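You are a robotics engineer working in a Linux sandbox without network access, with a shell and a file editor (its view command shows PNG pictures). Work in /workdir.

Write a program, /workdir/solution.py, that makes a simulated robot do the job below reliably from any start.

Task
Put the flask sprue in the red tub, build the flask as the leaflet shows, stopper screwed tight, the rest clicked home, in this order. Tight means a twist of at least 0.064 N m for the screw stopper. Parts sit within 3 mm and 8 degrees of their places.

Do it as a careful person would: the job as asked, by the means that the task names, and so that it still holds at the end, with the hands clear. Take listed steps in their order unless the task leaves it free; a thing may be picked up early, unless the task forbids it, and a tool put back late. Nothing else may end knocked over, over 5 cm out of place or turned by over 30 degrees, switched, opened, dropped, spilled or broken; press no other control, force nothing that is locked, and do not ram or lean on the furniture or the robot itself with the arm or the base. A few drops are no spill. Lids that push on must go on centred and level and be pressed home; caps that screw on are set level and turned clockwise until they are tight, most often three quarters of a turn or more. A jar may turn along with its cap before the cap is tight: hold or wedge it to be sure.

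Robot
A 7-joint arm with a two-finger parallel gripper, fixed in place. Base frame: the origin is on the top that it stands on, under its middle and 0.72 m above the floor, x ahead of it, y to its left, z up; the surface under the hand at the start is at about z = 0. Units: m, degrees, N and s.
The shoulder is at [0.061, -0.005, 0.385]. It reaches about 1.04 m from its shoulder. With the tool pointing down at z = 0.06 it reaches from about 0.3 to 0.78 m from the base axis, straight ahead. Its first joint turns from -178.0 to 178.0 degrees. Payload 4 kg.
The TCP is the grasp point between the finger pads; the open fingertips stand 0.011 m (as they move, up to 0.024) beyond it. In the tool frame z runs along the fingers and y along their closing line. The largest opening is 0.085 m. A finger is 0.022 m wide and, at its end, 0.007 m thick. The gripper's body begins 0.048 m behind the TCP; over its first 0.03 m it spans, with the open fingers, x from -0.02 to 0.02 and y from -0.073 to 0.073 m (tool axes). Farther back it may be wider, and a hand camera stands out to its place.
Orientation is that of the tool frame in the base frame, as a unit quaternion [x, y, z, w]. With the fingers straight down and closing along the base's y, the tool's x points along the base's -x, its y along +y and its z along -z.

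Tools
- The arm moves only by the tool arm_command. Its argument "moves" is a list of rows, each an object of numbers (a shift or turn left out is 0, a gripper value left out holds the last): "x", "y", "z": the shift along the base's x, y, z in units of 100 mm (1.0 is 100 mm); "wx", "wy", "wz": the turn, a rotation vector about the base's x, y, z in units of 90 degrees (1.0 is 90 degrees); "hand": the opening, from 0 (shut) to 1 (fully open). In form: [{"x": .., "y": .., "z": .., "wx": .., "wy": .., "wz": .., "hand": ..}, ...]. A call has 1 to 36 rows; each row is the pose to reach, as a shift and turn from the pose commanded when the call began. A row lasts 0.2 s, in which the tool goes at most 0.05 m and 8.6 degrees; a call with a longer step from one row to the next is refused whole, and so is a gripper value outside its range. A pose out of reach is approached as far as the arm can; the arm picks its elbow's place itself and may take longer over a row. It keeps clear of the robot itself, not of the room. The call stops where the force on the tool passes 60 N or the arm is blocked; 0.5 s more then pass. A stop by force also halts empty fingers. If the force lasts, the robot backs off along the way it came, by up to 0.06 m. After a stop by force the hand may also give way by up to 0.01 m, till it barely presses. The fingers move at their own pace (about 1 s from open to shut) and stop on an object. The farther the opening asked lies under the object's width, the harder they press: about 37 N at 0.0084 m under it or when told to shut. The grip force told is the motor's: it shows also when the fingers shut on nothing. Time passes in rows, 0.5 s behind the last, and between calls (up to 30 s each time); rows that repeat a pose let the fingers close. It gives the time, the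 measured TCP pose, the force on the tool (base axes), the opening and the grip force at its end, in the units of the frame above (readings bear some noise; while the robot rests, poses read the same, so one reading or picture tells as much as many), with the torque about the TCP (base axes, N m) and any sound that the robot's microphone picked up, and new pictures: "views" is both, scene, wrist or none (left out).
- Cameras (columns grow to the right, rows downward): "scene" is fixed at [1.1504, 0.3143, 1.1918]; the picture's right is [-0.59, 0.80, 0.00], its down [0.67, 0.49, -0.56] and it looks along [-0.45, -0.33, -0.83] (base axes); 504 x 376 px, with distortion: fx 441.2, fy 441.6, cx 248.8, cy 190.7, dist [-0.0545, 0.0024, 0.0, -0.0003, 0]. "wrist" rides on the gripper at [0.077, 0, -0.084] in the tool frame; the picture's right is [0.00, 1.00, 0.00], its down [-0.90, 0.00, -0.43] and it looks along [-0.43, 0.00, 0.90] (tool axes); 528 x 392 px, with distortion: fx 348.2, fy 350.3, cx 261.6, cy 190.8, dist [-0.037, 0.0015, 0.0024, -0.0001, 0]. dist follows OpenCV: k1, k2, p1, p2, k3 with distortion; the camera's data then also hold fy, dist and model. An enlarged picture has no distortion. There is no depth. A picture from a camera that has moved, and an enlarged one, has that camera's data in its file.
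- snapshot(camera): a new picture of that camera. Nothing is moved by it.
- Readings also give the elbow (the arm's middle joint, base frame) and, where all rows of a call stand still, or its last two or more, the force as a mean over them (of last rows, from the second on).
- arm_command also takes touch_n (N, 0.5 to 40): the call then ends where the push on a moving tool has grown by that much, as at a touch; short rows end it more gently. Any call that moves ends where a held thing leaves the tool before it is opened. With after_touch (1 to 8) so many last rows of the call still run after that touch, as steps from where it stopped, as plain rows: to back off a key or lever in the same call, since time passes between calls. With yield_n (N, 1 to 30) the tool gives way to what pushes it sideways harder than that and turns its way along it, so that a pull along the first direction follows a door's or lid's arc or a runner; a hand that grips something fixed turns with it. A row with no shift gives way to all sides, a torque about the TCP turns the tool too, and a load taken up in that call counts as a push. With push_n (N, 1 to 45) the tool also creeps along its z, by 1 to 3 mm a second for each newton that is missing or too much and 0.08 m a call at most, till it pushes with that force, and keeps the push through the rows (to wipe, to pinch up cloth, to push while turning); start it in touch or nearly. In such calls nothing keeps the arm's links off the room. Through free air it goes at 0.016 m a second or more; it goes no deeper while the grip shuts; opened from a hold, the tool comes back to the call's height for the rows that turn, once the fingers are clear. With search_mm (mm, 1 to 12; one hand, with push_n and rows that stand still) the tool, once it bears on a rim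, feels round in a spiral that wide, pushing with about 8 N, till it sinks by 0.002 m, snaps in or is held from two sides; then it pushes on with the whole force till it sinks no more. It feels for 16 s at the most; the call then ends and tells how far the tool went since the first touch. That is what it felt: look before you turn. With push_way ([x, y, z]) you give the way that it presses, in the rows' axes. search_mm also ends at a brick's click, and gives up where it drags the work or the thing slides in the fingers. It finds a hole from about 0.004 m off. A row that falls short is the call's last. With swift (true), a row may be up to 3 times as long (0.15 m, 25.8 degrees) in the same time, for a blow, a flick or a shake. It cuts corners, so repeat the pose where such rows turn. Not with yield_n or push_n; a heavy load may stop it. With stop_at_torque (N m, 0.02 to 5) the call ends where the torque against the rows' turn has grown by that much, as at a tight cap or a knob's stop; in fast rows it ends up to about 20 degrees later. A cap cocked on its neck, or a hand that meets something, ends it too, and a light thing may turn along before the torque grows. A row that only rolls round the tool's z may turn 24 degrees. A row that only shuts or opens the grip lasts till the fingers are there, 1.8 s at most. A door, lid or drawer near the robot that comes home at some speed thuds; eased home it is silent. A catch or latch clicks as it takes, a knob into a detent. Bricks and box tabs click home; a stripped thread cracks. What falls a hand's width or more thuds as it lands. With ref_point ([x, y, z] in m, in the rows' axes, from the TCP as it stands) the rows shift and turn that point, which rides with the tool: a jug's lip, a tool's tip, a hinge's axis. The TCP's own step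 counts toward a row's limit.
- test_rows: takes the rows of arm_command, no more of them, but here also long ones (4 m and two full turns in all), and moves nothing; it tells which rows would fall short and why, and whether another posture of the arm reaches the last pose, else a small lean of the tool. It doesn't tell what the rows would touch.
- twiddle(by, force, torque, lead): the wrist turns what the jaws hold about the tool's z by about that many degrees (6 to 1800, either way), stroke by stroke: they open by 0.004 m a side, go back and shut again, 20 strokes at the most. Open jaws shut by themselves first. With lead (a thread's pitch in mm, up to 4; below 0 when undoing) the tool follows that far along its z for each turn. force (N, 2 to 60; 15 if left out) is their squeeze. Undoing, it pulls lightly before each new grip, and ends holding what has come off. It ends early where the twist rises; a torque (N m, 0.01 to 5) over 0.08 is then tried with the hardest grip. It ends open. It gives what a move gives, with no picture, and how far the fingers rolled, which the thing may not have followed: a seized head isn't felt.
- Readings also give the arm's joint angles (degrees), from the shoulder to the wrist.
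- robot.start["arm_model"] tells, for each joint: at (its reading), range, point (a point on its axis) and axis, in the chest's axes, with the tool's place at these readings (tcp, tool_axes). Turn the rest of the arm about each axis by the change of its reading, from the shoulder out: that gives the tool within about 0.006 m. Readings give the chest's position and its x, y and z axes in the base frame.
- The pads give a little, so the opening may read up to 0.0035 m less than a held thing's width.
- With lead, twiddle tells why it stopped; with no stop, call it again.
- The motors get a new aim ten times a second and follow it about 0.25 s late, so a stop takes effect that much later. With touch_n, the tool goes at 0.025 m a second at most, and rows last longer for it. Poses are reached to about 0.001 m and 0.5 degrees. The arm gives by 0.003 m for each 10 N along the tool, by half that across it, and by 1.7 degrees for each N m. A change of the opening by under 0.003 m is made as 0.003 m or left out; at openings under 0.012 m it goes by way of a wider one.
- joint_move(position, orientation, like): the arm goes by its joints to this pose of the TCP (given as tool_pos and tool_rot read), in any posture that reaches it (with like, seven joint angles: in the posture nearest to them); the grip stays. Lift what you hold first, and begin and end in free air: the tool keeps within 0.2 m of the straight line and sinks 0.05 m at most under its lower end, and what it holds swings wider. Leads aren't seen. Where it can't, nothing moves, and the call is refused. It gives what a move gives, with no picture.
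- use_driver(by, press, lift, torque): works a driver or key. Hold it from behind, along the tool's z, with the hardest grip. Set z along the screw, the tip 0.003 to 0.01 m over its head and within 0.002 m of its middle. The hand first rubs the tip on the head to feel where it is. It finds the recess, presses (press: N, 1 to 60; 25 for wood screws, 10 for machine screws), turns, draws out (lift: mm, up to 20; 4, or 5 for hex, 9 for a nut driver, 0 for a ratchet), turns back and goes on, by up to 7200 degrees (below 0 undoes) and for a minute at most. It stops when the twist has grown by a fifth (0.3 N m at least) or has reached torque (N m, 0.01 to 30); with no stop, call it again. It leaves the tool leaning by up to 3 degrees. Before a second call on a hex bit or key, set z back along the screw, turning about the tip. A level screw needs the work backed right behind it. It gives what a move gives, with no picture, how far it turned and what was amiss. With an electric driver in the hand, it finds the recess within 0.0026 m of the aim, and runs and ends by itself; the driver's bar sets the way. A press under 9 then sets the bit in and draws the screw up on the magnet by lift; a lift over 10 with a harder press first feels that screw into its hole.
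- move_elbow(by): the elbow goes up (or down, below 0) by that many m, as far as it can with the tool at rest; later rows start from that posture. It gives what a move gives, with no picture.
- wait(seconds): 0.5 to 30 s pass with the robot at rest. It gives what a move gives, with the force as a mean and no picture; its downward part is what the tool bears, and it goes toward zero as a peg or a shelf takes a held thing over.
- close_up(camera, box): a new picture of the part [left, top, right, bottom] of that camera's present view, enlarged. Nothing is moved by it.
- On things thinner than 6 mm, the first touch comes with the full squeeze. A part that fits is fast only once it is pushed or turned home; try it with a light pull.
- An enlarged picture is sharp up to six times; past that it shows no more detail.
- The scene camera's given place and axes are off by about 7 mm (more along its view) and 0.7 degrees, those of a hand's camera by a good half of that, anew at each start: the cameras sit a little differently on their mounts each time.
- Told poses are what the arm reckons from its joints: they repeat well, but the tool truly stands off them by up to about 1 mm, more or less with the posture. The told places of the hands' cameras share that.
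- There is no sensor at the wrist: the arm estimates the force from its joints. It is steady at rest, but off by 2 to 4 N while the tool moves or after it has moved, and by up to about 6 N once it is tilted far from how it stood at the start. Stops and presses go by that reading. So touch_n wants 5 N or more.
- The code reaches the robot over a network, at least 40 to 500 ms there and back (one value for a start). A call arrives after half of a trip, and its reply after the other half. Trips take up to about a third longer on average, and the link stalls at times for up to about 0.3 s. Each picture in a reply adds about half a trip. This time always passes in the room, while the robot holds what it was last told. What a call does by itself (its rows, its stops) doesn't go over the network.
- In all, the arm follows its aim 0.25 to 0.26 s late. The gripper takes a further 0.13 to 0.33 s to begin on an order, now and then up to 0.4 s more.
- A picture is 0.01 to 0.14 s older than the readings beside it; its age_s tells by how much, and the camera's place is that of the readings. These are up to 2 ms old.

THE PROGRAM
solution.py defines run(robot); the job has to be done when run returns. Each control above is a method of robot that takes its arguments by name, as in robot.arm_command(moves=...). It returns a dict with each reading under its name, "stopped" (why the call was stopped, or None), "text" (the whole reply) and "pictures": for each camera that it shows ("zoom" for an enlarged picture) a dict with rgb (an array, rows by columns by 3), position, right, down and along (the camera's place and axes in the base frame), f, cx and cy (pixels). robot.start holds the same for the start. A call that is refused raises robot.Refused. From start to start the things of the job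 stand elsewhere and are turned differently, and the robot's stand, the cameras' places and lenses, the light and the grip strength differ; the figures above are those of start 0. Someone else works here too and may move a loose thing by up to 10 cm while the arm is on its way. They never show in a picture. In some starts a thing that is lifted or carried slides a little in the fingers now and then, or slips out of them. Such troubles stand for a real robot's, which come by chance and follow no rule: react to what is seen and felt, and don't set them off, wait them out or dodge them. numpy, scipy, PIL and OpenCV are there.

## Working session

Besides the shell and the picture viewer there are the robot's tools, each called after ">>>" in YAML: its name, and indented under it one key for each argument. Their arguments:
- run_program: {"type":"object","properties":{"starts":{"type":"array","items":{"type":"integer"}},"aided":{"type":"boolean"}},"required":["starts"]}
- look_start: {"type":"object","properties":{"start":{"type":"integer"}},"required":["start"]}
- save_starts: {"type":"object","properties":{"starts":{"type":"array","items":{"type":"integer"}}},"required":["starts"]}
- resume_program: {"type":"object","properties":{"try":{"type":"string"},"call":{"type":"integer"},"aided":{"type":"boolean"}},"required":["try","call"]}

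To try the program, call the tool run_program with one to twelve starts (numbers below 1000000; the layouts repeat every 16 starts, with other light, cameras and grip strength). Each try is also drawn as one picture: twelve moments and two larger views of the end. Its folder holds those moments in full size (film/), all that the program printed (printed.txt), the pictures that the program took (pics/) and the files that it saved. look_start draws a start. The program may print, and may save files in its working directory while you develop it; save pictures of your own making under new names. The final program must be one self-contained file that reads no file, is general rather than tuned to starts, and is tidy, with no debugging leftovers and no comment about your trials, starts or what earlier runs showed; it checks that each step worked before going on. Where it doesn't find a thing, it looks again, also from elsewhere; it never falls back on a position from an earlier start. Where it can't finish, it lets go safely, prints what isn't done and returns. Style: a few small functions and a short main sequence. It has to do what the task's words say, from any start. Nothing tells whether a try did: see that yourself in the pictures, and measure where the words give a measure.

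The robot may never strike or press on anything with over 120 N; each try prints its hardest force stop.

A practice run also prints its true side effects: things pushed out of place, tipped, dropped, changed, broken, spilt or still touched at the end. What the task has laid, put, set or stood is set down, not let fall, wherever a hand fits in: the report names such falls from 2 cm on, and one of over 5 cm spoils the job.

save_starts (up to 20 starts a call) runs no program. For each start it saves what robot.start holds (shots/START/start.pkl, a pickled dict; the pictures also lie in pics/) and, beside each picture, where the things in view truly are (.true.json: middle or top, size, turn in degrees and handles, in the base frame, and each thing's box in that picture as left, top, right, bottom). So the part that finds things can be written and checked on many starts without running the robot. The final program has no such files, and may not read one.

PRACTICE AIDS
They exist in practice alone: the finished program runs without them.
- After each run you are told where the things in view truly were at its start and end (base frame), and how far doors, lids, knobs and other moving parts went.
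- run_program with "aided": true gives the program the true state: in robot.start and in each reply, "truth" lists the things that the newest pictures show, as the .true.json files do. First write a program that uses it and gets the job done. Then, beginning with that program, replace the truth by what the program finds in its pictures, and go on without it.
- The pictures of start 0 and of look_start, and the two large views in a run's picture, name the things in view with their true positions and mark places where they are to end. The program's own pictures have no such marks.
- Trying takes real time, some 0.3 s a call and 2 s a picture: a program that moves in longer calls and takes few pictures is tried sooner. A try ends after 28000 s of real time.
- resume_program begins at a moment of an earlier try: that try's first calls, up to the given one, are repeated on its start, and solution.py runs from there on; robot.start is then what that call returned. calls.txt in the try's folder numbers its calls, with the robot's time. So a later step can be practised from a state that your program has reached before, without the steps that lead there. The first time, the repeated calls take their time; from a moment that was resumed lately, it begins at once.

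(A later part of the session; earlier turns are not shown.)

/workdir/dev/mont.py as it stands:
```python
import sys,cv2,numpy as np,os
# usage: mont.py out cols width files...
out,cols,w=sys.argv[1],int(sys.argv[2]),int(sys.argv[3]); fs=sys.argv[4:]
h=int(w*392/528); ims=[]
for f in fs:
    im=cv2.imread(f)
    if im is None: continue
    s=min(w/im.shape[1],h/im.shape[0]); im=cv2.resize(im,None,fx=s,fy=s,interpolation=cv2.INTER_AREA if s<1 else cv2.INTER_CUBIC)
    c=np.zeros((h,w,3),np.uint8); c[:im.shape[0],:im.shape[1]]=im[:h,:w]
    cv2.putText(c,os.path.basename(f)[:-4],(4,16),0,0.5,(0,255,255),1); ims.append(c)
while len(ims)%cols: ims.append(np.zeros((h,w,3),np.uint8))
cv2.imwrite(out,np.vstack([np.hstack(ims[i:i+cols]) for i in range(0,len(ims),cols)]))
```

```bash
cd /workdir && mkdir -p src && cat > src/10_geom.py <<'E'
# ---------------------------------------------------------------- geometry

UP = np.array([0.0, 0.0, 1.0])
SHOULDER = np.array([0.06, 0.0, 0.385])
UPPER_ARM, FOREARM, HAND = 0.4208, 0.3143, 0.3095
CAMERA_AT = np.array([0.077, 0.0, -0.0845])
CAMERA_AXES = np.array([[0.0, -0.903, -0.43], [1.0, 0.0, 0.0], [0.0, -0.43, 0.903]])


def turn(axis, degrees):
    axis = np.asarray(axis, float)
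    return Rotation.from_rotvec(axis / np.linalg.norm(axis) * np.radians(degrees)).as_matrix()


def heading(degrees):
    return np.array([np.cos(np.radians(degrees)), np.sin(np.radians(degrees)), 0.0])


def bearing(vector):
    return np.degrees(np.arctan2(vector[1], vector[0]))


def wrap(degrees):
    return (degrees + 180.0) % 360.0 - 180.0


def attitude(yaw, lean=0.0):
    """Tool axes with a level closing line, the camera towards yaw and the fingers leaning that way."""
    out, s, c = heading(yaw), np.sin(np.radians(lean)), np.cos(np.radians(lean))
    return np.column_stack([c * out + s * UP, [out[1], -out[0], 0.0], s * out - c * UP])


def yaw_and_lean(axes):
    yaw = bearing(axes[:, 1]) + 90.0
    return yaw, np.degrees(np.arctan2(axes[:, 2] @ heading(yaw), -axes[2, 2]))


def fingertip(opening):
    """How far the fingertips stand beyond the TCP at this opening."""
    return np.sqrt(0.0575 ** 2 - (opening / 2 - 0.0057) ** 2) - 0.0328


def posture(position, axes):
    """Joint angles, elbow and wrist for this tool pose with the elbow up, or None out of reach."""
    wrist = position - HAND * axes[:, 2]
    arm = wrist - SHOULDER
    span = np.linalg.norm(arm)
    if not 0.262 < span < 0.7325:
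        return None
    bend = np.arccos((span ** 2 - UPPER_ARM ** 2 - FOREARM ** 2) / (2 * UPPER_ARM * FOREARM))
    lift = np.arccos(arm[2] / span) - np.arctan2(FOREARM * np.sin(bend), UPPER_ARM + FOREARM * np.cos(bend))
    swing = bearing(arm)
    local = attitude(swing, 180.0 - np.degrees(lift + bend)).T @ axes
    side = -1.0 if local[0, 2] > 0 else 1.0
    roll = np.degrees(np.arctan2(side * local[1, 2], -side * local[0, 2]))
    pitch = side * np.degrees(np.arccos(np.clip(local[2, 2], -1.0, 1.0)))
    spin = np.degrees(np.arctan2(side * local[2, 1], side * local[2, 0]))
    if abs(pitch) > 112.0 or abs(spin) > 160.0:
        return None
    elbow = SHOULDER + UPPER_ARM * (np.sin(lift) * heading(swing) + np.cos(lift) * UP)
    return [swing, np.degrees(lift), 0.0, np.degrees(bend), roll, pitch, spin], elbow, wrist
E
cat > tmp/t.py <<'E'
import numpy as np
from scipy.spatial.transform import Rotation
exec(open('src/10_geom.py').read())
def R(a,d): return Rotation.from_euler(a,d,degrees=True).as_matrix()
rng=np.random.default_rng(0)
for i in range(8):
    p=np.array([0.5,0.2,0.1])+rng.normal(size=3)*0.15; A=attitude(rng.uniform(-180,180),rng.uniform(-40,60))
    s=posture(p,A)
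    if s:
        q=s[0]; M=R('z',q[0])@R('y',q[1])@R('z',-q[2])@R('y',q[3])@R('z',-q[4])@R('y',q[5])@R('z',180-q[6])
        print(np.round(q),np.abs(M-A).max().round(6),np.linalg.norm(s[1]-s[2]).round(4),np.round(yaw_and_lean(A)),np.linalg.det(A).round(3))
print(fingertip(0.085),fingertip(0),fingertip(0.05))
E
python3 tmp/t.py
```

```text
[ 52.  40.   0. 113. -58. -35.  29.] 0.0 0.3143 [16. 54.] 1.0
[  22.   47.    0.  125.   15.    9. -109.] 0.0 0.3143 [-72.   2.] 1.0
[ 42.  62.   0.  99.  62.  -5. -51.] 0.0 0.3143 [53. 22.] 1.0
[ -5.  66.   0. 110.  79. -24.  -8.] 0.0 0.3143 [67. 25.] 1.0
[ 20.  43.   0. 136.  65. -12.  -6.] 0.0 0.3143 [80. 13.] 1.0
[ 13.  50.   0.  99.   5.  28. 138.] 0.0 0.3143 [156.  -4.] 1.0
0.011381557238286655 0.0244167807552994 0.02136419481539442
```

```bash
cd /workdir && cat > dev/exp_lib.py <<'E'
import itertools, pickle
import cv2
import numpy as np
from scipy.optimize import least_squares
from scipy.spatial.transform import Rotation
E
cat src/10_geom.py >> dev/exp_lib.py; cat >> dev/exp_lib.py <<'E'

class View:
    def __init__(s, pic, fix=np.zeros(6)):
        s.pic=pic; s.rgb=pic['rgb']
        u,_,vt=np.linalg.svd(np.column_stack([pic['right'],pic['down'],pic['along']])); s.C0=u@vt; s.set(fix)
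    def set(s,fix):
        s.o=s.pic['position']+s.C0@fix[:3]; s.C=s.C0@Rotation.from_rotvec(fix[3:]).as_matrix(); return s
    def project(s,X):
        q=(np.asarray(X)-s.o)@s.C; return q[...,:2]/q[...,2:]*s.pic['f']+[s.pic['cx'],s.pic['cy']]
    def on_plane(s,uv,z):
        n=(np.asarray(uv)-[s.pic['cx'],s.pic['cy']])/s.pic['f']; d=n@s.C[:,:2].T+s.C[:,2]
        return s.o+d*((z-s.o[2])/d[...,2:])
class Arm:
    def __init__(s,robot):
        s.robot=robot; s.take(robot.start); s.fix=np.zeros(6); s.n=0
    def take(s,r):
        s.last=r; s.p=np.array(r['tool_pos']); s.R=Rotation.from_quat(r['tool_rot']).as_matrix(); s.force=np.array(r['wrist_force']); s.width=r['grip_width']; return r
    def by(s,d=(0,0,0),rv=(0,0,0),hand=None,step=0.04,turn=8,hold=0,**kw):
        d=np.asarray(d,float); rv=np.asarray(rv,float)
        n=max(1,int(np.ceil(max(np.linalg.norm(d)/step,np.linalg.norm(rv)/turn)))); n=min(n,36-hold)
        rows=[]
        for i in list(range(1,n+1))+[n]*hold:
            row=dict(zip(('x','y','z','wx','wy','wz'),map(float,np.r_[d*10,rv/90]*i/n)))
            if hand is not None: row['hand']=float(np.clip(hand/0.085,0,1))
            rows.append(row)
        return s.take(s.robot.arm_command(moves=rows,**kw))
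    def go(s,p=None,R=None,**kw):
        d=np.zeros(3) if p is None else np.asarray(p)-s.p
        rv=np.zeros(3) if R is None else Rotation.from_matrix(R@s.R.T).as_rotvec(degrees=True)
        return s.by(d,rv,**kw)
    def jump(s,p,R):
        p=np.asarray(p,float)
        return s.take(s.robot.joint_move(position=p.tolist(),orientation=Rotation.from_matrix(R).as_quat().tolist(),like=[float(v) for v in posture(p,R)[0]]))
    def zoom(s,pt,size,name=None):
        q=(s.R@CAMERA_AXES).T@(np.asarray(pt)-s.p-s.R@CAMERA_AT)
        u,v=262+349*q[0]/q[2],191+349*q[1]/q[2]; h=max(33,349*size/2/q[2])
        box=[max(0,int(u-h*4/3)),max(0,int(v-h)),min(528,int(u+h*4/3)),min(392,int(v+h))]
        pic=s.robot.close_up(camera='wrist',box=box)['pictures']['zoom']; pic['tool']=(s.p,s.R,s.width); pic['fix']=s.fix
        if name: cv2.imwrite(name+'.png',pic['rgb'][:,:,::-1]); pickle.dump(pic,open(name+'.pkl','wb'))
        return View(pic,s.fix)
def bolts(x,y,yaw):
    return np.array([[x,y,0.008]+0.0532*np.sqrt(2)*heading(yaw+45+90*k) for k in range(4)])
def bolt_spots(v):
    g=cv2.GaussianBlur(v.rgb.astype(np.float32).min(2),(0,0),0.7); px=v.pic['f']/v.o[2]
    k=int(0.016*px)|1; top=cv2.dilate(g,np.ones((k,k))); bg=cv2.morphologyEx(g,cv2.MORPH_OPEN,np.ones((k,k)))
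    n,l,st,ce=cv2.connectedComponentsWithStats(((g>(top+bg)/2)&(top>1.5*bg+10)).astype(np.uint8))
    return np.array([ce[i] for i in range(1,n) if 25e-6<st[i,4]/px**2<130e-6 and max(st[i,2:4])<1.5*min(st[i,2:4]) and st[i,4]>0.55*st[i,2]*st[i,3]])
def calibrate(a,c,yaw=0):
    az=bearing(c-SHOULDER); vs=[]
    for off,z,t in (([0,0.07],0.33,-90),([0,-0.07],0.33,90),([0,0],0.2,90),([0,0],0.2,0),([0,0],0.2,-90)):
        p=np.r_[c[:2]+off,z]
        if len(vs)<2: a.jump(p,attitude(az+t))
        else: a.go(p,attitude(az+t))
        vs.append(a.zoom(c,0.19,'cal%d'%len(vs)))
    obs=[]
    for v in vs:
        sp=bolt_spots(v); X=v.on_plane(sp,0.008)
        for k,b in enumerate(bolts(c[0],c[1],yaw)):
            d=np.linalg.norm(X-b,axis=1)
            if d.min()<0.025: obs.append((v,k,sp[d.argmin()]))
    def res(x):
        B=bolts(*x[:3]); return np.r_[np.concatenate([v.set(x[3:]).project(B[k])-uv for v,k,uv in obs]),x[3:6]/0.004*0.3,x[6:]/0.007*0.3]
    s=least_squares(res,np.r_[c[:2],yaw,np.zeros(6)],x_scale=[1e-3,1e-3,.1]+[1e-3]*6,loss='soft_l1')
    a.fix=s.x[3:]; print('cal',len(obs),np.round(s.x[:3],4),np.round(a.fix*1e3,2),np.std(s.fun).round(2)); return np.r_[s.x[:2],0],s.x[2]
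def show(tag,r,*names):
    T={t['name']:t for t in r.get('truth',[])}
    snd=[l[:150] for l in r['text'].split('\n') if not l.startswith(('t:','tool_','wrist_f','torque','grip_w','finger_f','joint a','elbow','chest','joints allow','mean f'))]
    print(tag,r['tool_pos'],'F',r['wrist_force'],'w',r['grip_width'],snd or '',*[(T[n]['centre'],T[n]['yaw'],T[n]['tilt']) for n in names if n in T])
def truth(r): return {t['name']:t for t in r['truth']}
E
cat dev/exp_lib.py - > solution.py <<'E'
def run(robot):
    a=Arm(robot); T=truth(robot.start)
    c,yaw=calibrate(a,np.array([0.594,-0.142,0]))
    az=bearing(c-SHOULDER); R=attitude(az)
    f=np.array(T['flask foot']['centre']); Rf=attitude(bearing(f-SHOULDER))
    a.go([c[0],c[1],0.25]); a.jump([f[0],f[1],0.15],Rf)
    z=0.0065+fingertip(0.048)
    a.go([f[0],f[1],z+0.03],Rf,hand=0.057); show('down',a.go([f[0],f[1],z],step=0.004,touch_n=8))
    show('close',a.go(hand=0)); show('up',a.by([0,0,0.08],step=0.02,views='wrist'),'flask foot')
    a.go([c[0],c[1],0.1],R); a.go([c[0],c[1],z+0.015],R); show('hover',a.go([c[0],c[1],z+0.015],R,views='wrist'),'flask foot')
    a.zoom(c,0.15,'foot_hover')
    for i in range(9): show('press',a.by([0,0,-0.003 if i else -0.008],step=0.001,views='wrist'),'flask foot')
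    a.go([c[0],c[1],a.p[2]]); show('open',a.go(hand=0.057)); a.by([0,0,0.3])
    s=np.array(T['flask sprue']['centre']); hy=T['flask sprue']['yaw']
    print('handle yaw',hy)
    a.jump([s[0],s[1],0.33],attitude(hy-180)); a.go([s[0],s[1],0.215],attitude(hy-180),hand=0.03); show('close',a.go(hand=0))
    show('up',a.by([0,0,0.06],step=0.01,views='wrist'),'small flask shell')
    a.go([c[0],c[1],0.275],attitude(yaw),step=0.02); a.go([c[0],c[1],0.245],attitude(yaw),step=0.01); show('hover',a.go([c[0],c[1],0.245],attitude(yaw),views='both'),'flask sprue')
    for i in range(9): show('press',a.by([0,0,-0.004],step=0.001,views='wrist'),'flask sprue','small flask shell')
E
```

```text
(no output)
```

>>> run_program:
  starts: [13]
  aided: true

```text
start 13: the program ran to its end; ended at 106 s after 48 calls; force stops 1, the hardest at 89 N; side effects: fl foot is still touched; picture: runs/011_start13/film.png
truly, at the start (base frame, m): flask sprue middle [0.402, -0.177, 0.216], turned 165.0 degrees; flask foot middle [0.594, 0.056, 0.01], turned 74.0 degrees; liner cushion middle [0.466, -0.024, 0.01], turned 95.0 degrees; steel liner middle [0.905, -0.339, 0.085], turned 174.0 degrees; rubber collar middle [0.771, -0.139, 0.005], turned -66.0 degrees; tea strainer middle [0.943, -0.014, 0.019], turned 125.0 degrees; inner cup middle [0.303, 0.047, 0.015], turned -159.0 degrees; small flask shell middle [0.385, -0.173, 0.098], turned 165.0 degrees; neck gasket middle [0.524, -0.219, 0.004], turned 52.0 degrees; screw stopper middle [0.691, -0.058, 0.013], turned -33.0 degrees; pouring button middle [0.546, -0.057, 0.008], turned -121.0 degrees; flask cup middle [0.362, -0.041, 0.026], turned -175.0 degrees
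truly, at the end (base frame, m): flask sprue middle [0.403, -0.177, 0.216], turned 165.0 degrees; flask foot middle [0.599, -0.14, 0.194], turned 68.0 degrees; liner cushion middle [0.466, -0.024, 0.01], turned 95.0 degrees; steel liner middle [0.905, -0.339, 0.085], turned 174.0 degrees; rubber collar middle [0.771, -0.139, 0.005], turned -66.0 degrees; tea strainer middle [0.943, -0.014, 0.019], turned 125.0 degrees; inner cup middle [0.303, 0.047, 0.015], turned -159.0 degrees; small flask shell middle [0.386, -0.173, 0.098], turned 165.0 degrees; neck gasket middle [0.524, -0.219, 0.004], turned 52.0 degrees; screw stopper middle [0.691, -0.058, 0.013], turned -33.0 degrees; pouring button middle [0.546, -0.057, 0.008], turned -121.0 degrees; flask cup middle [0.362, -0.041, 0.026], turned -175.0 degrees; leaflet middle [0.588, -0.375, 0.133], turned -178.0 degrees; red tub middle [0.231, -0.195, 0.023], turned 180.0 degrees
16.8] w 0.0479  ([0.601, -0.14, 0.016], 53.0, 0)
press [0.5996, -0.14, 0.0341] F [-7.1, 2.2, 21.3] w 0.0479  ([0.601, -0.14, 0.016], 53.0, 0)
press [0.6007, -0.1402, 0.0316] F [-6.9, 2.8, 22.2] w 0.0479  ([0.601, -0.14, 0.016], 53.0, 0)
press [0.6008, -0.1402, 0.0315] F [-9.3, 3.4, 27.5] w 0.0479  ([0.601, -0.14, 0.016], 53.0, 0)
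press [0.6008, -0.1402, 0.0314] F [-11.4, 3.9, 33.0] w 0.0479  ([0.601, -0.14, 0.016], 53.0, 0)
press [0.6008, -0.1402, 0.0314] F [-13.9, 4.1, 38.4] w 0.0479  ([0.601, -0.14, 0.016], 53.0, 0)
open [0.6008, -0.1403, 0.0313] F [0.5, 0.2, 0.6] w 0.0562 
handle yaw 165.0
close [0.4091, -0.1804, 0.2735] F [1.4, 1.1, 1.1] w 0.0479 ['stops so far: 1, the hardest at 89 N']
up [0.4085, -0.1803, 0.3332] F [0.9, 0.1, -1.2] w 0.0479 ['stops so far: 1, the hardest at 89 N'] ([0.386, -0.173, 0.098], 165.0, 0)
hover [0.6006, -0.1402, 0.2455] F [0.8, -0.6, 0.2] w 0.0479 ['stops so far: 1, the hardest at 89 N'] ([0.403, -0.177, 0.216], 165.0, 0)
press [0.6005, -0.1403, 0.2415] F [1.0, 0.4, 1.1] w 0.0479 ['stops so far: 1, the hardest at 89 N'] ([0.403, -0.177, 0.216], 165.0, 0) ([0.386, -0.173, 0.098], 165.0, 0)
press [0.6001, -0.1406, 0.237] F [1.3, 0.4, 0.1] w 0.0479 ['stops so far: 1, the hardest at 89 N'] ([0.403, -0.177, 0.216], 165.0, 0) ([0.386, -0.173, 0.098], 165.0, 0)
press [0.6003, -0.1405, 0.2328] F [1.8, -0.5, 0.3] w 0.0479 ['stops so far: 1, the hardest at 89 N'] ([0.403, -0.177, 0.216], 165.0, 0) ([0.386, -0.173, 0.098], 165.0, 0)
press [0.6005, -0.1405, 0.2291] F [1.4, -0.5, 1.1] w 0.0479 ['stops so far: 1, the hardest at 89 N'] ([0.403, -0.177, 0.216], 165.0, 0) ([0.386, -0.173, 0.098], 165.0, 0)
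press [0.6007, -0.1403, 0.2251] F [1.2, 0.4, 0.8] w 0.0479 ['stops so far: 1, the hardest at 89 N'] ([0.403, -0.177, 0.216], 165.0, 0) ([0.386, -0.173, 0.098], 165.0, 0)
press [0.5999, -0.1409, 0.2213] F [0.7, -0.2, 0.7] w 0.0479 ['stops so far: 1, the hardest at 89 N'] ([0.403, -0.177, 0.216], 165.0, 0) ([0.386, -0.173, 0.098], 165.0, 0)
press [0.6003, -0.1411, 0.2174] F [0.6, 0.0, 1.8] w 0.0479 ['stops so far: 1, the hardest at 89 N'] ([0.403, -0.177, 0.216], 165.0, 0) ([0.386, -0.173, 0.098], 165.0, 0)
press [0.5999, -0.14, 0.2132] F [1.3, -0.4, 1.5] w 0.0479 ['stops so far: 1, the hardest at 89 N'] ([0.403, -0.177, 0.216], 165.0, 0) ([0.386, -0.173, 0.098], 165.0, 0)
press [0.6005, -0.1404, 0.2092] F [1.8, 0.0, 1.2] w 0.0479 ['stops so far: 1, the hardest at 89 N'] ([0.403, -0.177, 0.216], 165.0, 0) ([0.386, -0.173, 0.098], 165.0, 0)
```

```bash
cd /workdir && head -22 $(ls -d runs/* | tail -1)/printed.txt
```

```text
cal 17 [ 0.6    -0.1404 -0.0166] [-2.33  2.64 -0.33 -2.12  0.88  1.96] 0.42
down [0.5953, 0.056, 0.0311] F [0.2, -0.4, 5.8] w 0.0574 
close [0.5948, 0.0558, 0.0283] F [1.5, -0.6, 1.2] w 0.0479 
up [0.5943, 0.0559, 0.1088] F [1.9, 0.3, -1.0] w 0.0479  ([0.595, 0.056, 0.09], 74.0, 0)
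hover [0.5993, -0.1404, 0.0425] F [1.2, 0.8, -0.6] w 0.0479  ([0.6, -0.141, 0.024], 54.0, 0)
press [0.5995, -0.1404, 0.0346] F [0.8, 0.2, 0.7] w 0.0479  ([0.601, -0.14, 0.016], 54.0, 0)
press [0.5996, -0.1404, 0.0344] F [-0.2, 0.3, 4.4] w 0.0479  ([0.601, -0.14, 0.016], 54.0, 0)
press [0.5997, -0.1403, 0.0343] F [-2.7, 1.0, 10.5] w 0.0479  ([0.601, -0.14, 0.016], 54.0, 0)
press [0.5997, -0.1402, 0.0343] F [-5.4, 1.7, 16.8] w 0.0479  ([0.601, -0.14, 0.016], 53.0, 0)
press [0.5996, -0.14, 0.0341] F [-7.1, 2.2, 21.3] w 0.0479  ([0.601, -0.14, 0.016], 53.0, 0)
press [0.6007, -0.1402, 0.0316] F [-6.9, 2.8, 22.2] w 0.0479  ([0.601, -0.14, 0.016], 53.0, 0)
press [0.6008, -0.1402, 0.0315] F [-9.3, 3.4, 27.5] w 0.0479  ([0.601, -0.14, 0.016], 53.0, 0)
press [0.6008, -0.1402, 0.0314] F [-11.4, 3.9, 33.0] w 0.0479  ([0.601, -0.14, 0.016], 53.0, 0)
press [0.6008, -0.1402, 0.0314] F [-13.9, 4.1, 38.4] w 0.0479  ([0.601, -0.14, 0.016], 53.0, 0)
open [0.6008, -0.1403, 0.0313] F [0.5, 0.2, 0.6] w 0.0562 
handle yaw 165.0
close [0.4091, -0.1804, 0.2735] F [1.4, 1.1, 1.1] w 0.0479 ['stops so far: 1, the hardest at 89 N']
up [0.4085, -0.1803, 0.3332] F [0.9, 0.1, -1.2] w 0.0479 ['stops so far: 1, the hardest at 89 N'] ([0.386, -0.173, 0.098], 165.0, 0)
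hover [0.6006, -0.1402, 0.2455] F [0.8, -0.6, 0.2] w 0.0479 ['stops so far: 1, the hardest at 89 N'] ([0.403, -0.177, 0.216], 165.0, 0)
press [0.6005, -0.1403, 0.2415] F [1.0, 0.4, 1.1] w 0.0479 ['stops so far: 1, the hardest at 89 N'] ([0.403, -0.177, 0.216], 165.0, 0) ([0.386, -0.173, 0.098], 165.0, 0)
press [0.6001, -0.1406, 0.237] F [1.3, 0.4, 0.1] w 0.0479 ['stops so far: 1, the hardest at 89 N'] ([0.403, -0.177, 0.216], 165.0, 0) ([0.386, -0.173, 0.098], 165.0, 0)
press [0.6003, -0.1405, 0.2328] F [1.8, -0.5, 0.3] w 0.0479 ['stops so far: 1, the hardest at 89 N'] ([0.403, -0.177, 0.216], 165.0, 0) ([0.386, -0.173, 0.098], 165.0, 0)
```

```bash
cd /workdir && d=$(ls -d runs/* | tail -1); ls $d/pics | grep png | tr '\n' ' '; python3 dev/mont.py tmp/a.png 3 528 $d/foot_hover.png $(ls $d/pics/*wrist.png | sed -n '4p;12p'); cat $d/calls.txt | sed -n 10,32p | tr '\n' ';'
```

```text
000_scene.png 000_wrist.png 003_zoom.png 006_zoom.png 008_zoom.png 011_zoom.png 013_zoom.png 021_wrist.png 025_wrist.png 026_zoom.png 028_wrist.png 029_wrist.png 030_wrist.png 032_wrist.png 033_wrist.png 034_wrist.png 035_wrist.png 037_wrist.png 038_wrist.png 047_wrist.png 051_scene.png 051_wrist.png 052_wrist.png 053_wrist.png 054_wrist.png 056_wrist.png 057_wrist.png 058_wrist.png 060_wrist.png 061_wrist.png 062_wrist.png 10 34.4 s close_up;11 35.9 s arm_command;12 40.2 s joint_move;13 41.7 s arm_command;14 44.1 s arm_command;15 46.4 s arm_command;16 48.2 s arm_command;17 50.3 s arm_command;18 51.6 s arm_command;19 52.7 s arm_command;20 53.3 s close_up;21 55.9 s arm_command;22 57.7 s arm_command;23 59.4 s arm_command;24 61.0 s arm_command;25 62.7 s arm_command;26 64.3 s arm_command;27 66.0 s arm_command;28 67.6 s arm_command;29 69.3 s arm_command;30 70.5 s arm_command;31 72.8 s arm_command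;32 75.3 s arm_command;
```

View /workdir/tmp/a.png

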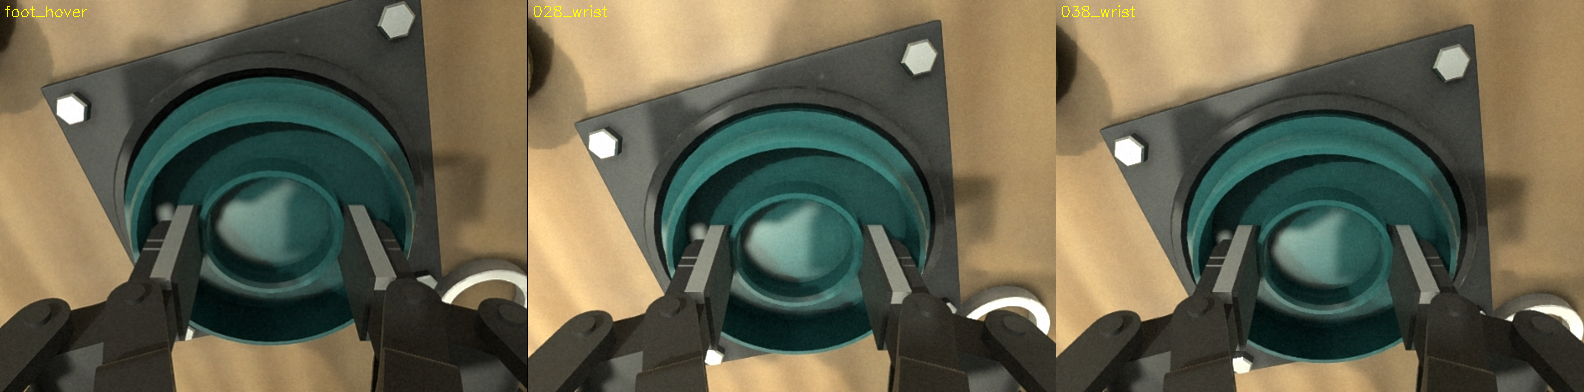

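```bash
cd /workdir
cat >> dev/exp_lib.py <<'E'
def touch(a,p,R,hand=0.0):
    a.go(np.array(p)+[0,0,0.012+fingertip(hand)],R,hand=hand,hold=3); a.by([0,0,-0.02],step=0.002,touch_n=6); a.by([0,0,-0.002],step=0.001); z=a.p[2]; f=a.force[2]; a.by([0,0,0.04]); return round(z-fingertip(hand),4),f
def press(a,upto,names=(),dz=0.002,nmax=20,views='none'):
    f0=a.force.copy(); out=heading(bearing(a.p-SHOULDER))
    for i in range(nmax):
        f=a.force-f0; d=np.array([f[0],f[1],0])*0.00012-[0,0,dz]-(out*dz*0.3 if f[2]>3 else 0)
        r=a.by(d,step=0.001,views=views); show(' press',r,*names)
        if a.force[2]-f0[2]>upto: break
def unload(a): a.by([0,0,max(0,a.force[2])*0.00042],step=0.002)
E
cat dev/exp_lib.py - > solution.py <<'E'
def run(robot):
    a=Arm(robot); T=truth(robot.start)
    c=np.array([0.600,-0.1404,0]); az=bearing(c-SHOULDER); R=attitude(az)
    a.jump(c+[0,0,0.15],R)
    print('floor',touch(a,c+[0,0,0.006],R),'table',touch(a,c+[0.095,0,0],R),'bolt',touch(a,c+[0.0532,0.0532,0.012],R),'ring',touch(a,c+[0.053,0,0.012],attitude(az+90)))
    f=np.array(T['flask foot']['centre']); Rf=attitude(bearing(f-SHOULDER))
    a.go([c[0],c[1],0.15]); a.jump([f[0],f[1],0.15],Rf)
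    z=0.0055+fingertip(0.048)
    a.go([f[0],f[1],z+0.02],Rf,hand=0.053);a.go([f[0],f[1],z+0.02],Rf); show('down',a.go([f[0],f[1],z],step=0.004,touch_n=8))
    show('close',a.go(hand=0)); a.by([0,0,0.08],step=0.02)
    a.go([c[0],c[1],0.1],R); a.go([c[0],c[1],z+0.008],R); show('hover',a.go([c[0],c[1],z+0.008],R,views='wrist'),'flask foot')
    press(a,14)
    for t in (90,-90,-90,90): show('turn',a.by(rv=[0,0,t],turn=4,views='wrist'),'flask foot')
    press(a,20)
    unload(a); show('pull',a.by([0,0,0.003],step=0.001,views='wrist'),'flask foot'); a.by([0,0,-0.003],step=0.001)
    show('open',a.go(hand=0.053)); show('up',a.by([0,0,0.03],step=0.005,views='wrist'),'flask foot'); a.by([0,0,0.07]); a.zoom(c,0.15,'foot_in')
    f=np.array(T['liner cushion']['centre']); Rf=attitude(bearing(f-SHOULDER)); z=0.011+fingertip(0.041)
    a.go([f[0],f[1],0.1],Rf,hand=0.055); a.go([f[0],f[1],z],Rf,step=0.01); show('close',a.go(hand=0)); a.by([0,0,0.06],step=0.02)
    a.go([c[0],c[1],0.1],R); a.go([c[0],c[1],z+0.024],R); show('hover',a.go([c[0],c[1],z+0.024],R,views='wrist'),'liner cushion'); a.zoom(a.p-[0,0,0.02],0.07,'cush_hover')
    press(a,22,('liner cushion',),dz=0.003,views='wrist')
    unload(a); show('pull',a.by([0,0,0.004],step=0.001,views='wrist'),'flask foot','liner cushion'); a.by([0,0,-0.003],step=0.001)
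    show('open',a.go(hand=0.05)); show('up',a.by([0,0,0.1],step=0.005,views='wrist'),'flask foot','liner cushion')
E
```

```text
(no output)
```

>>> run_program:
  starts: [13]
  aided: true

```text
start 13: the program ran to its end; ended at 158 s after 75 calls; force stops 0; side effects: none; picture: runs/012_start13/film.png
truly, at the start (base frame, m): flask sprue middle [0.402, -0.177, 0.216], turned 165.0 degrees; flask foot middle [0.594, 0.056, 0.01], turned 74.0 degrees; liner cushion middle [0.466, -0.024, 0.01], turned 95.0 degrees; steel liner middle [0.905, -0.339, 0.085], turned 174.0 degrees; rubber collar middle [0.771, -0.139, 0.005], turned -66.0 degrees; tea strainer middle [0.943, -0.014, 0.019], turned 125.0 degrees; inner cup middle [0.303, 0.047, 0.015], turned -159.0 degrees; small flask shell middle [0.385, -0.173, 0.098], turned 165.0 degrees; neck gasket middle [0.524, -0.219, 0.004], turned 52.0 degrees; screw stopper middle [0.691, -0.058, 0.013], turned -33.0 degrees; pouring button middle [0.546, -0.057, 0.008], turned -121.0 degrees; flask cup middle [0.362, -0.041, 0.026], turned -175.0 degrees
truly, at the end (base frame, m): flask sprue middle [0.402, -0.177, 0.216], turned 165.0 degrees; flask foot middle [0.599, -0.14, 0.016], turned 47.0 degrees; liner cushion middle [0.467, -0.024, 0.01], turned 95.0 degrees; steel liner middle [0.905, -0.339, 0.085], turned 174.0 degrees; rubber collar middle [0.771, -0.139, 0.005], turned -66.0 degrees; tea strainer middle [0.943, -0.014, 0.019], turned 125.0 degrees; inner cup middle [0.303, 0.047, 0.015], turned -159.0 degrees; small flask shell middle [0.385, -0.173, 0.098], turned 165.0 degrees; neck gasket middle [0.524, -0.219, 0.004], turned 52.0 degrees; screw stopper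 middle [0.691, -0.058, 0.013], turned -33.0 degrees; pouring button middle [0.546, -0.057, 0.008], turned -121.0 degrees; flask cup middle [0.362, -0.041, 0.026], turned -175.0 degrees; leaflet middle [0.588, -0.375, 0.133], turned -178.0 degrees; red tub middle [0.231, -0.195, 0.023], turned 180.0 degrees
w 0.0479  ([0.6, -0.141, 0.016], 54.0, 0)
turn [0.6001, -0.1411, 0.032] F [0.5, 2.6, 11.9] w 0.0479  ([0.6, -0.141, 0.016], -36.0, 0)
turn [0.6001, -0.141, 0.0317] F [1.6, 2.0, 11.4] w 0.0479  ([0.6, -0.141, 0.016], 53.0, 0)
 press [0.6002, -0.1411, 0.0317] F [2.7, 3.7, 13.8] w 0.0479 
 press [0.6005, -0.1409, 0.0316] F [-0.8, 2.3, 19.3] w 0.0479 
 press [0.6006, -0.1408, 0.0316] F [0.8, 1.7, 20.0] w 0.0479 
 press [0.6005, -0.1409, 0.0316] F [-0.3, 3.2, 23.0] w 0.0479 
 press [0.6004, -0.1409, 0.0316] F [0.0, 2.0, 26.2] w 0.0479 
 press [0.6003, -0.141, 0.0316] F [-0.8, 1.1, 29.7] w 0.0479 
 press [0.6003, -0.141, 0.0316] F [-0.7, 2.0, 32.6] w 0.0479 
pull [0.599, -0.1401, 0.0316] F [9.1, -0.1, 4.5] w 0.0479  ([0.599, -0.14, 0.016], 53.0, 0)
open [0.5988, -0.1402, 0.0314] F [0.9, -0.4, 0.3] w 0.0528 
up [0.5928, -0.1399, 0.0543] F [1.3, 0.3, -2.0] w 0.0524  ([0.598, -0.141, 0.039], 52.0, 3)
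close [0.4686, -0.0242, 0.0444] F [-2.7, 1.4, 24.3] w 0.0479 
hover [0.5995, -0.1404, 0.0577] F [1.2, 1.2, -0.9] w 0.0475  ([0.467, -0.024, 0.01], 95.0, 0)
 press [0.6003, -0.1402, 0.0547] F [1.5, 0.1, -0.8] w 0.0475  ([0.467, -0.024, 0.01], 95.0, 0)
 press [0.6002, -0.1403, 0.0516] F [1.5, -0.1, -0.1] w 0.0475  ([0.467, -0.024, 0.01], 95.0, 0)
 press [0.6001, -0.1402, 0.0485] F [2.2, 1.1, 0.6] w 0.0475  ([0.467, -0.024, 0.01], 95.0, 0)
 press [0.5996, -0.1402, 0.0455] F [0.8, 1.0, 0.2] w 0.0475  ([0.467, -0.024, 0.01], 95.0, 0)
 press [0.6002, -0.1404, 0.0427] F [1.3, 0.2, 0.2] w 0.0475  ([0.467, -0.024, 0.01], 95.0, 0)
 press [0.6002, -0.1401, 0.0396] F [0.9, 0.3, 1.2] w 0.0475  ([0.467, -0.024, 0.01], 95.0, 0)
 press [0.6004, -0.1407, 0.0379] F [0.0, 0.5, 2.9] w 0.0475  ([0.467, -0.024, 0.01], 95.0, 0)
 press [0.6, -0.1406, 0.0367] F [0.6, 0.5, 5.0] w 0.0475  ([0.467, -0.024, 0.01], 95.0, 0)
 press [0.5998, -0.1405, 0.0356] F [0.9, 1.1, 8.1] w 0.0475  ([0.467, -0.024, 0.01], 95.0, 0)
 press [0.5998, -0.1405, 0.0356] F [-0.7, 1.3, 12.5] w 0.0475  ([0.467, -0.024, 0.01], 95.0, 0)
 press [0.5997, -0.1405, 0.0356] F [-0.6, 1.4, 17.0] w 0.0475  ([0.467, -0.024, 0.01], 95.0, 0)
 press [0.5997, -0.1405, 0.0355] F [-1.0, 1.3, 21.7] w 0.0475  ([0.467, -0.024, 0.01], 95.0, 0)
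pull [0.5952, -0.1396, 0.0347] F [1.6, 0.8, -0.8] w 0.0475  ([0.599, -0.14, 0.019], 47.0, 0) ([0.467, -0.024, 0.01], 95.0, 0)
open [0.5954, -0.1396, 0.0318] F [1.0, 0.9, 0.4] w 0.0505 
up [0.595, -0.14, 0.132] F [1.2, 0.3, -1.5] w 0.0509  ([0.599, -0.14, 0.016], 47.0, 0) ([0.467, -0.024, 0.01], 95.0, 0)
```

```bash
cd /workdir && head -24 $(ls -d runs/* | tail -1)/printed.txt
```

```text
floor (np.float64(0.0057), np.float64(4.8)) table (np.float64(-0.0005), np.float64(3.4)) bolt (np.float64(0.0098), np.float64(5.2)) ring (np.float64(0.0127), np.float64(5.0))
down [0.5949, 0.0558, 0.0277] F [1.9, 0.5, 2.1] w 0.0532 
close [0.5948, 0.0559, 0.028] F [1.9, 0.6, 2.3] w 0.0479 
hover [0.5999, -0.1405, 0.035] F [2.5, 2.3, 0.9] w 0.0479  ([0.599, -0.14, 0.017], 54.0, 2)
 press [0.6003, -0.141, 0.0341] F [2.3, 2.2, 3.3] w 0.0479 
 press [0.6003, -0.141, 0.0339] F [1.0, 2.5, 6.8] w 0.0479 
 press [0.6003, -0.1411, 0.0339] F [2.0, 2.2, 9.6] w 0.0479 
 press [0.6004, -0.1411, 0.0338] F [0.4, 2.6, 13.2] w 0.0479 
 press [0.6004, -0.1411, 0.0338] F [1.0, 2.3, 16.0] w 0.0479 
turn [0.6003, -0.1407, 0.0326] F [1.8, 3.0, 14.0] w 0.0479  ([0.6, -0.141, 0.016], 142.0, 0)
turn [0.6001, -0.141, 0.0323] F [1.5, 1.5, 11.9] w 0.0479  ([0.6, -0.141, 0.016], 54.0, 0)
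turn [0.6001, -0.1411, 0.032] F [0.5, 2.6, 11.9] w 0.0479  ([0.6, -0.141, 0.016], -36.0, 0)
turn [0.6001, -0.141, 0.0317] F [1.6, 2.0, 11.4] w 0.0479  ([0.6, -0.141, 0.016], 53.0, 0)
 press [0.6002, -0.1411, 0.0317] F [2.7, 3.7, 13.8] w 0.0479 
 press [0.6005, -0.1409, 0.0316] F [-0.8, 2.3, 19.3] w 0.0479 
 press [0.6006, -0.1408, 0.0316] F [0.8, 1.7, 20.0] w 0.0479 
 press [0.6005, -0.1409, 0.0316] F [-0.3, 3.2, 23.0] w 0.0479 
 press [0.6004, -0.1409, 0.0316] F [0.0, 2.0, 26.2] w 0.0479 
 press [0.6003, -0.141, 0.0316] F [-0.8, 1.1, 29.7] w 0.0479 
 press [0.6003, -0.141, 0.0316] F [-0.7, 2.0, 32.6] w 0.0479 
pull [0.599, -0.1401, 0.0316] F [9.1, -0.1, 4.5] w 0.0479  ([0.599, -0.14, 0.016], 53.0, 0)
open [0.5988, -0.1402, 0.0314] F [0.9, -0.4, 0.3] w 0.0528 
up [0.5928, -0.1399, 0.0543] F [1.3, 0.3, -2.0] w 0.0524  ([0.598, -0.141, 0.039], 52.0, 3)
close [0.4686, -0.0242, 0.0444] F [-2.7, 1.4, 24.3] w 0.0479 
```

```bash
cd /workdir
sed -i 's/\[x,y,0.008\]/[x,y,0.0102]/; s/on_plane(sp,0.008)/on_plane(sp,0.0102)/' dev/exp_lib.py
python3 - <<'E'
s=open('/workdir/dev/exp_lib.py').read()
i=s.index('def press(')
s=s[:i]+'''def press(a,upto,names=(),dz=0.002,nmax=20,views='none'):
    f0=a.force.copy(); out=heading(bearing(a.p-SHOULDER)); a.f0=f0; a.lat=np.zeros(3)
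    for i in range(nmax):
        f=a.force-f0; lat=(np.array([f[0],f[1],0])*0.00012-out*dz*0.3) if f[2]>3 else np.zeros(3); a.lat+=lat
        r=a.by(lat-[0,0,dz],step=0.001,views=views); show(' press',r,*names)
        if a.force[2]-f0[2]>upto: break
def unload(a): a.by(np.array([0,0,max(0,a.force[2]-a.f0[2])*0.00055])-a.lat,step=0.002)
'''
open('/workdir/dev/exp_lib.py','w').write(s)
E
cat dev/exp_lib.py - > solution.py <<'E'
def run(robot):
    a=Arm(robot)
    c=np.array([0.600,-0.1404,0]); az=bearing(c-SHOULDER); R=attitude(az)
    f=np.array([0.467,-0.024,0]); Rf=attitude(bearing(f-SHOULDER)); z=0.011+fingertip(0.041)
    a.jump([f[0],f[1],0.1],Rf); a.go([f[0],f[1],0.06],Rf,hand=0.055); a.go([f[0],f[1],z],Rf,step=0.01); show('close',a.go(hand=0)); a.by([0,0,0.06],step=0.02)
    a.go([c[0],c[1],0.1],R); a.go([c[0],c[1],z+0.022],R); show('hover',a.go([c[0],c[1],z+0.022],R,views='wrist'),'liner cushion'); a.zoom(a.p-[0,0,0.02],0.07,'cush_hover')
    press(a,22,('liner cushion',),dz=0.003,views='wrist')
    unload(a); show('unl',a.last); show('pull',a.by([0,0,0.004],step=0.001,views='wrist'),'flask foot','liner cushion'); a.by([0,0,-0.004],step=0.001)
    show('open',a.go(hand=0.047)); show('up',a.by([0,0,0.1],step=0.005,views='wrist'),'flask foot','liner cushion')
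    a.by([0,0,0.2])
    s=np.array([0.4025,-0.177]); hy=165; yaw=0
    a.jump([s[0],s[1],0.33],attitude(hy-180)); a.go([s[0],s[1],0.215],attitude(hy-180),hand=0.03); show('close',a.go(hand=0))
    show('up',a.by([0,0,0.06],step=0.01,views='wrist'),'small flask shell')
    a.go([c[0],c[1],0.275],attitude(yaw),step=0.02); a.go([c[0],c[1],0.245],attitude(yaw),step=0.01); show('hover',a.go([c[0],c[1],0.245],attitude(yaw),views='both'),'flask sprue')
    press(a,22,('flask sprue','small flask shell'),dz=0.004,views='wrist')
    unload(a); show('unl',a.last); show('pull',a.by([0,0,0.01],step=0.001,views='both'),'flask foot','flask sprue')
E
```

```text
(no output)
```

>>> resume_program:
  try: "runs/012_start13"
  call: 75
  aided: true

```text
start 13: the program ran to its end; ended at 236 s after 39 calls; force stops 0; side effects: fl shell/sprue is still touched; picture: runs/013_start13/film.png
truly, at the start (base frame, m): flask sprue middle [0.402, -0.177, 0.216], turned 165.0 degrees; flask foot middle [0.594, 0.056, 0.01], turned 74.0 degrees; liner cushion middle [0.466, -0.024, 0.01], turned 95.0 degrees; steel liner middle [0.905, -0.339, 0.085], turned 174.0 degrees; rubber collar middle [0.771, -0.139, 0.005], turned -66.0 degrees; tea strainer middle [0.943, -0.014, 0.019], turned 125.0 degrees; inner cup middle [0.303, 0.047, 0.015], turned -159.0 degrees; small flask shell middle [0.385, -0.173, 0.098], turned 165.0 degrees; neck gasket middle [0.524, -0.219, 0.004], turned 52.0 degrees; screw stopper middle [0.691, -0.058, 0.013], turned -33.0 degrees; pouring button middle [0.546, -0.057, 0.008], turned -121.0 degrees; flask cup middle [0.362, -0.041, 0.026], turned -175.0 degrees
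truly, at the end (base frame, m): flask sprue middle [0.601, -0.14, 0.247], turned -179.0 degrees; flask foot middle [0.6, -0.139, 0.016], turned 47.0 degrees; liner cushion middle [0.6, -0.14, 0.02], turned 83.0 degrees; steel liner middle [0.905, -0.339, 0.085], turned 174.0 degrees; rubber collar middle [0.771, -0.139, 0.005], turned -66.0 degrees; tea strainer middle [0.943, -0.014, 0.019], turned 125.0 degrees; inner cup middle [0.303, 0.047, 0.015], turned -159.0 degrees; small flask shell middle [0.584, -0.14, 0.128], turned -179.0 degrees; screw stopper middle [0.691, -0.058, 0.013], turned -33.0 degrees; pouring button middle [0.546, -0.057, 0.008], turned -121.0 degrees; flask cup middle [0.362, -0.041, 0.026], turned -175.0 degrees; leaflet middle [0.588, -0.375, 0.133], turned -178.0 degrees; red tub middle [0.231, -0.195, 0.023], turned 180.0 degrees
 w 0.0388  ([0.599, -0.141, 0.031], 83.0, 0)
 press [0.5995, -0.1409, 0.0528] F [1.5, 0.7, 1.6] w 0.0388  ([0.599, -0.141, 0.029], 83.0, 0)
 press [0.5992, -0.1409, 0.0492] F [1.9, 0.5, 1.3] w 0.0388  ([0.599, -0.141, 0.025], 83.0, 0)
 press [0.5989, -0.1407, 0.0469] F [1.4, -0.1, 1.3] w 0.0388  ([0.599, -0.141, 0.022], 83.0, 0)
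 press [0.5993, -0.141, 0.0444] F [1.2, 0.3, 1.9] w 0.0388  ([0.599, -0.141, 0.02], 83.0, 0)
 press [0.5996, -0.141, 0.0443] F [-0.3, 0.6, 7.4] w 0.0388  ([0.599, -0.141, 0.02], 83.0, 0)
 press [0.6001, -0.1412, 0.044] F [-0.4, 0.5, 11.8] w 0.0388  ([0.6, -0.141, 0.02], 83.0, 0)
 press [0.6006, -0.1412, 0.044] F [-0.4, 0.4, 16.3] w 0.0388  ([0.6, -0.141, 0.02], 83.0, 0)
 press [0.6008, -0.1413, 0.0443] F [-0.5, 0.2, 20.9] w 0.0388  ([0.601, -0.141, 0.02], 83.0, 0)
 press [0.6011, -0.1413, 0.0442] F [-1.3, 0.4, 25.5] w 0.0388  ([0.601, -0.141, 0.02], 83.0, 0)
unl [0.6002, -0.1409, 0.0444] F [2.8, 0.0, 3.1] w 0.0388 
pull [0.5992, -0.1406, 0.0466] F [1.6, 0.5, -1.7] w 0.0388  ([0.599, -0.14, 0.016], 47.0, 0) ([0.599, -0.14, 0.022], 83.0, 0)
open [0.5992, -0.1408, 0.0431] F [0.9, 0.1, 0.3] w 0.0471 
up [0.5992, -0.1406, 0.1421] F [1.1, 0.8, -0.8] w 0.0471  ([0.599, -0.14, 0.016], 47.0, 0) ([0.599, -0.141, 0.02], 83.0, 0)
close [0.4016, -0.1766, 0.2148] F [0.8, 0.1, 0.1] w 0.0084 
up [0.4021, -0.177, 0.2751] F [0.6, 0.5, -2.5] w 0.0084  ([0.387, -0.175, 0.159], 166.0, 1)
hover [0.5998, -0.1397, 0.2446] F [2.1, -0.2, -0.5] w 0.0084  ([0.601, -0.139, 0.247], -179.0, 1)
 press [0.5998, -0.1398, 0.241] F [1.8, -0.3, 0.1] w 0.0084  ([0.601, -0.139, 0.243], -179.0, 1) ([0.584, -0.141, 0.124], -179.0, 1)
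 press [0.6002, -0.1407, 0.2405] F [1.9, -0.7, 5.9] w 0.0084  ([0.601, -0.14, 0.243], -179.0, 1) ([0.585, -0.142, 0.124], -179.0, 1)
 press [0.601, -0.1416, 0.2401] F [2.0, -1.5, 10.1] w 0.0084  ([0.603, -0.141, 0.242], -179.0, 0) ([0.585, -0.142, 0.124], -179.0, 0)
 press [0.6011, -0.1415, 0.2399] F [3.2, -0.7, 13.5] w 0.0084  ([0.603, -0.141, 0.242], -179.0, 0) ([0.585, -0.142, 0.123], -179.0, 0)
 press [0.6018, -0.1418, 0.2396] F [3.5, -1.6, 19.0] w 0.0084  ([0.604, -0.142, 0.242], -179.0, 0) ([0.586, -0.142, 0.123], -179.0, 0)
 press [0.603, -0.1427, 0.239] F [4.3, -3.0, 24.2] w 0.0084  ([0.605, -0.143, 0.241], -179.0, 1) ([0.586, -0.143, 0.123], -179.0, 1)
unl [0.6017, -0.1419, 0.2398] F [1.8, -1.3, 7.1] w 0.0084 
pull [0.5996, -0.14, 0.2443] F [0.0, 0.7, -2.3] w 0.0084  ([0.6, -0.139, 0.016], 47.0, 0) ([0.601, -0.14, 0.247], -179.0, 0)
```

```bash
cd /workdir && head -18 $(ls -d runs/* | tail -1)/printed.txt
```

```text
close [0.4671, -0.0236, 0.0343] F [1.3, 1.6, 1.8] w 0.0388 
hover [0.5993, -0.1409, 0.0557] F [0.6, 0.0, -0.1] w 0.0388  ([0.599, -0.141, 0.031], 83.0, 0)
 press [0.5995, -0.1409, 0.0528] F [1.5, 0.7, 1.6] w 0.0388  ([0.599, -0.141, 0.029], 83.0, 0)
 press [0.5992, -0.1409, 0.0492] F [1.9, 0.5, 1.3] w 0.0388  ([0.599, -0.141, 0.025], 83.0, 0)
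 press [0.5989, -0.1407, 0.0469] F [1.4, -0.1, 1.3] w 0.0388  ([0.599, -0.141, 0.022], 83.0, 0)
 press [0.5993, -0.141, 0.0444] F [1.2, 0.3, 1.9] w 0.0388  ([0.599, -0.141, 0.02], 83.0, 0)
 press [0.5996, -0.141, 0.0443] F [-0.3, 0.6, 7.4] w 0.0388  ([0.599, -0.141, 0.02], 83.0, 0)
 press [0.6001, -0.1412, 0.044] F [-0.4, 0.5, 11.8] w 0.0388  ([0.6, -0.141, 0.02], 83.0, 0)
 press [0.6006, -0.1412, 0.044] F [-0.4, 0.4, 16.3] w 0.0388  ([0.6, -0.141, 0.02], 83.0, 0)
 press [0.6008, -0.1413, 0.0443] F [-0.5, 0.2, 20.9] w 0.0388  ([0.601, -0.141, 0.02], 83.0, 0)
 press [0.6011, -0.1413, 0.0442] F [-1.3, 0.4, 25.5] w 0.0388  ([0.601, -0.141, 0.02], 83.0, 0)
unl [0.6002, -0.1409, 0.0444] F [2.8, 0.0, 3.1] w 0.0388 
pull [0.5992, -0.1406, 0.0466] F [1.6, 0.5, -1.7] w 0.0388  ([0.599, -0.14, 0.016], 47.0, 0) ([0.599, -0.14, 0.022], 83.0, 0)
open [0.5992, -0.1408, 0.0431] F [0.9, 0.1, 0.3] w 0.0471 
up [0.5992, -0.1406, 0.1421] F [1.1, 0.8, -0.8] w 0.0471  ([0.599, -0.14, 0.016], 47.0, 0) ([0.599, -0.141, 0.02], 83.0, 0)
close [0.4016, -0.1766, 0.2148] F [0.8, 0.1, 0.1] w 0.0084 
up [0.4021, -0.177, 0.2751] F [0.6, 0.5, -2.5] w 0.0084  ([0.387, -0.175, 0.159], 166.0, 1)
hover [0.5998, -0.1397, 0.2446] F [2.1, -0.2, -0.5] w 0.0084  ([0.601, -0.139, 0.247], -179.0, 1)
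```

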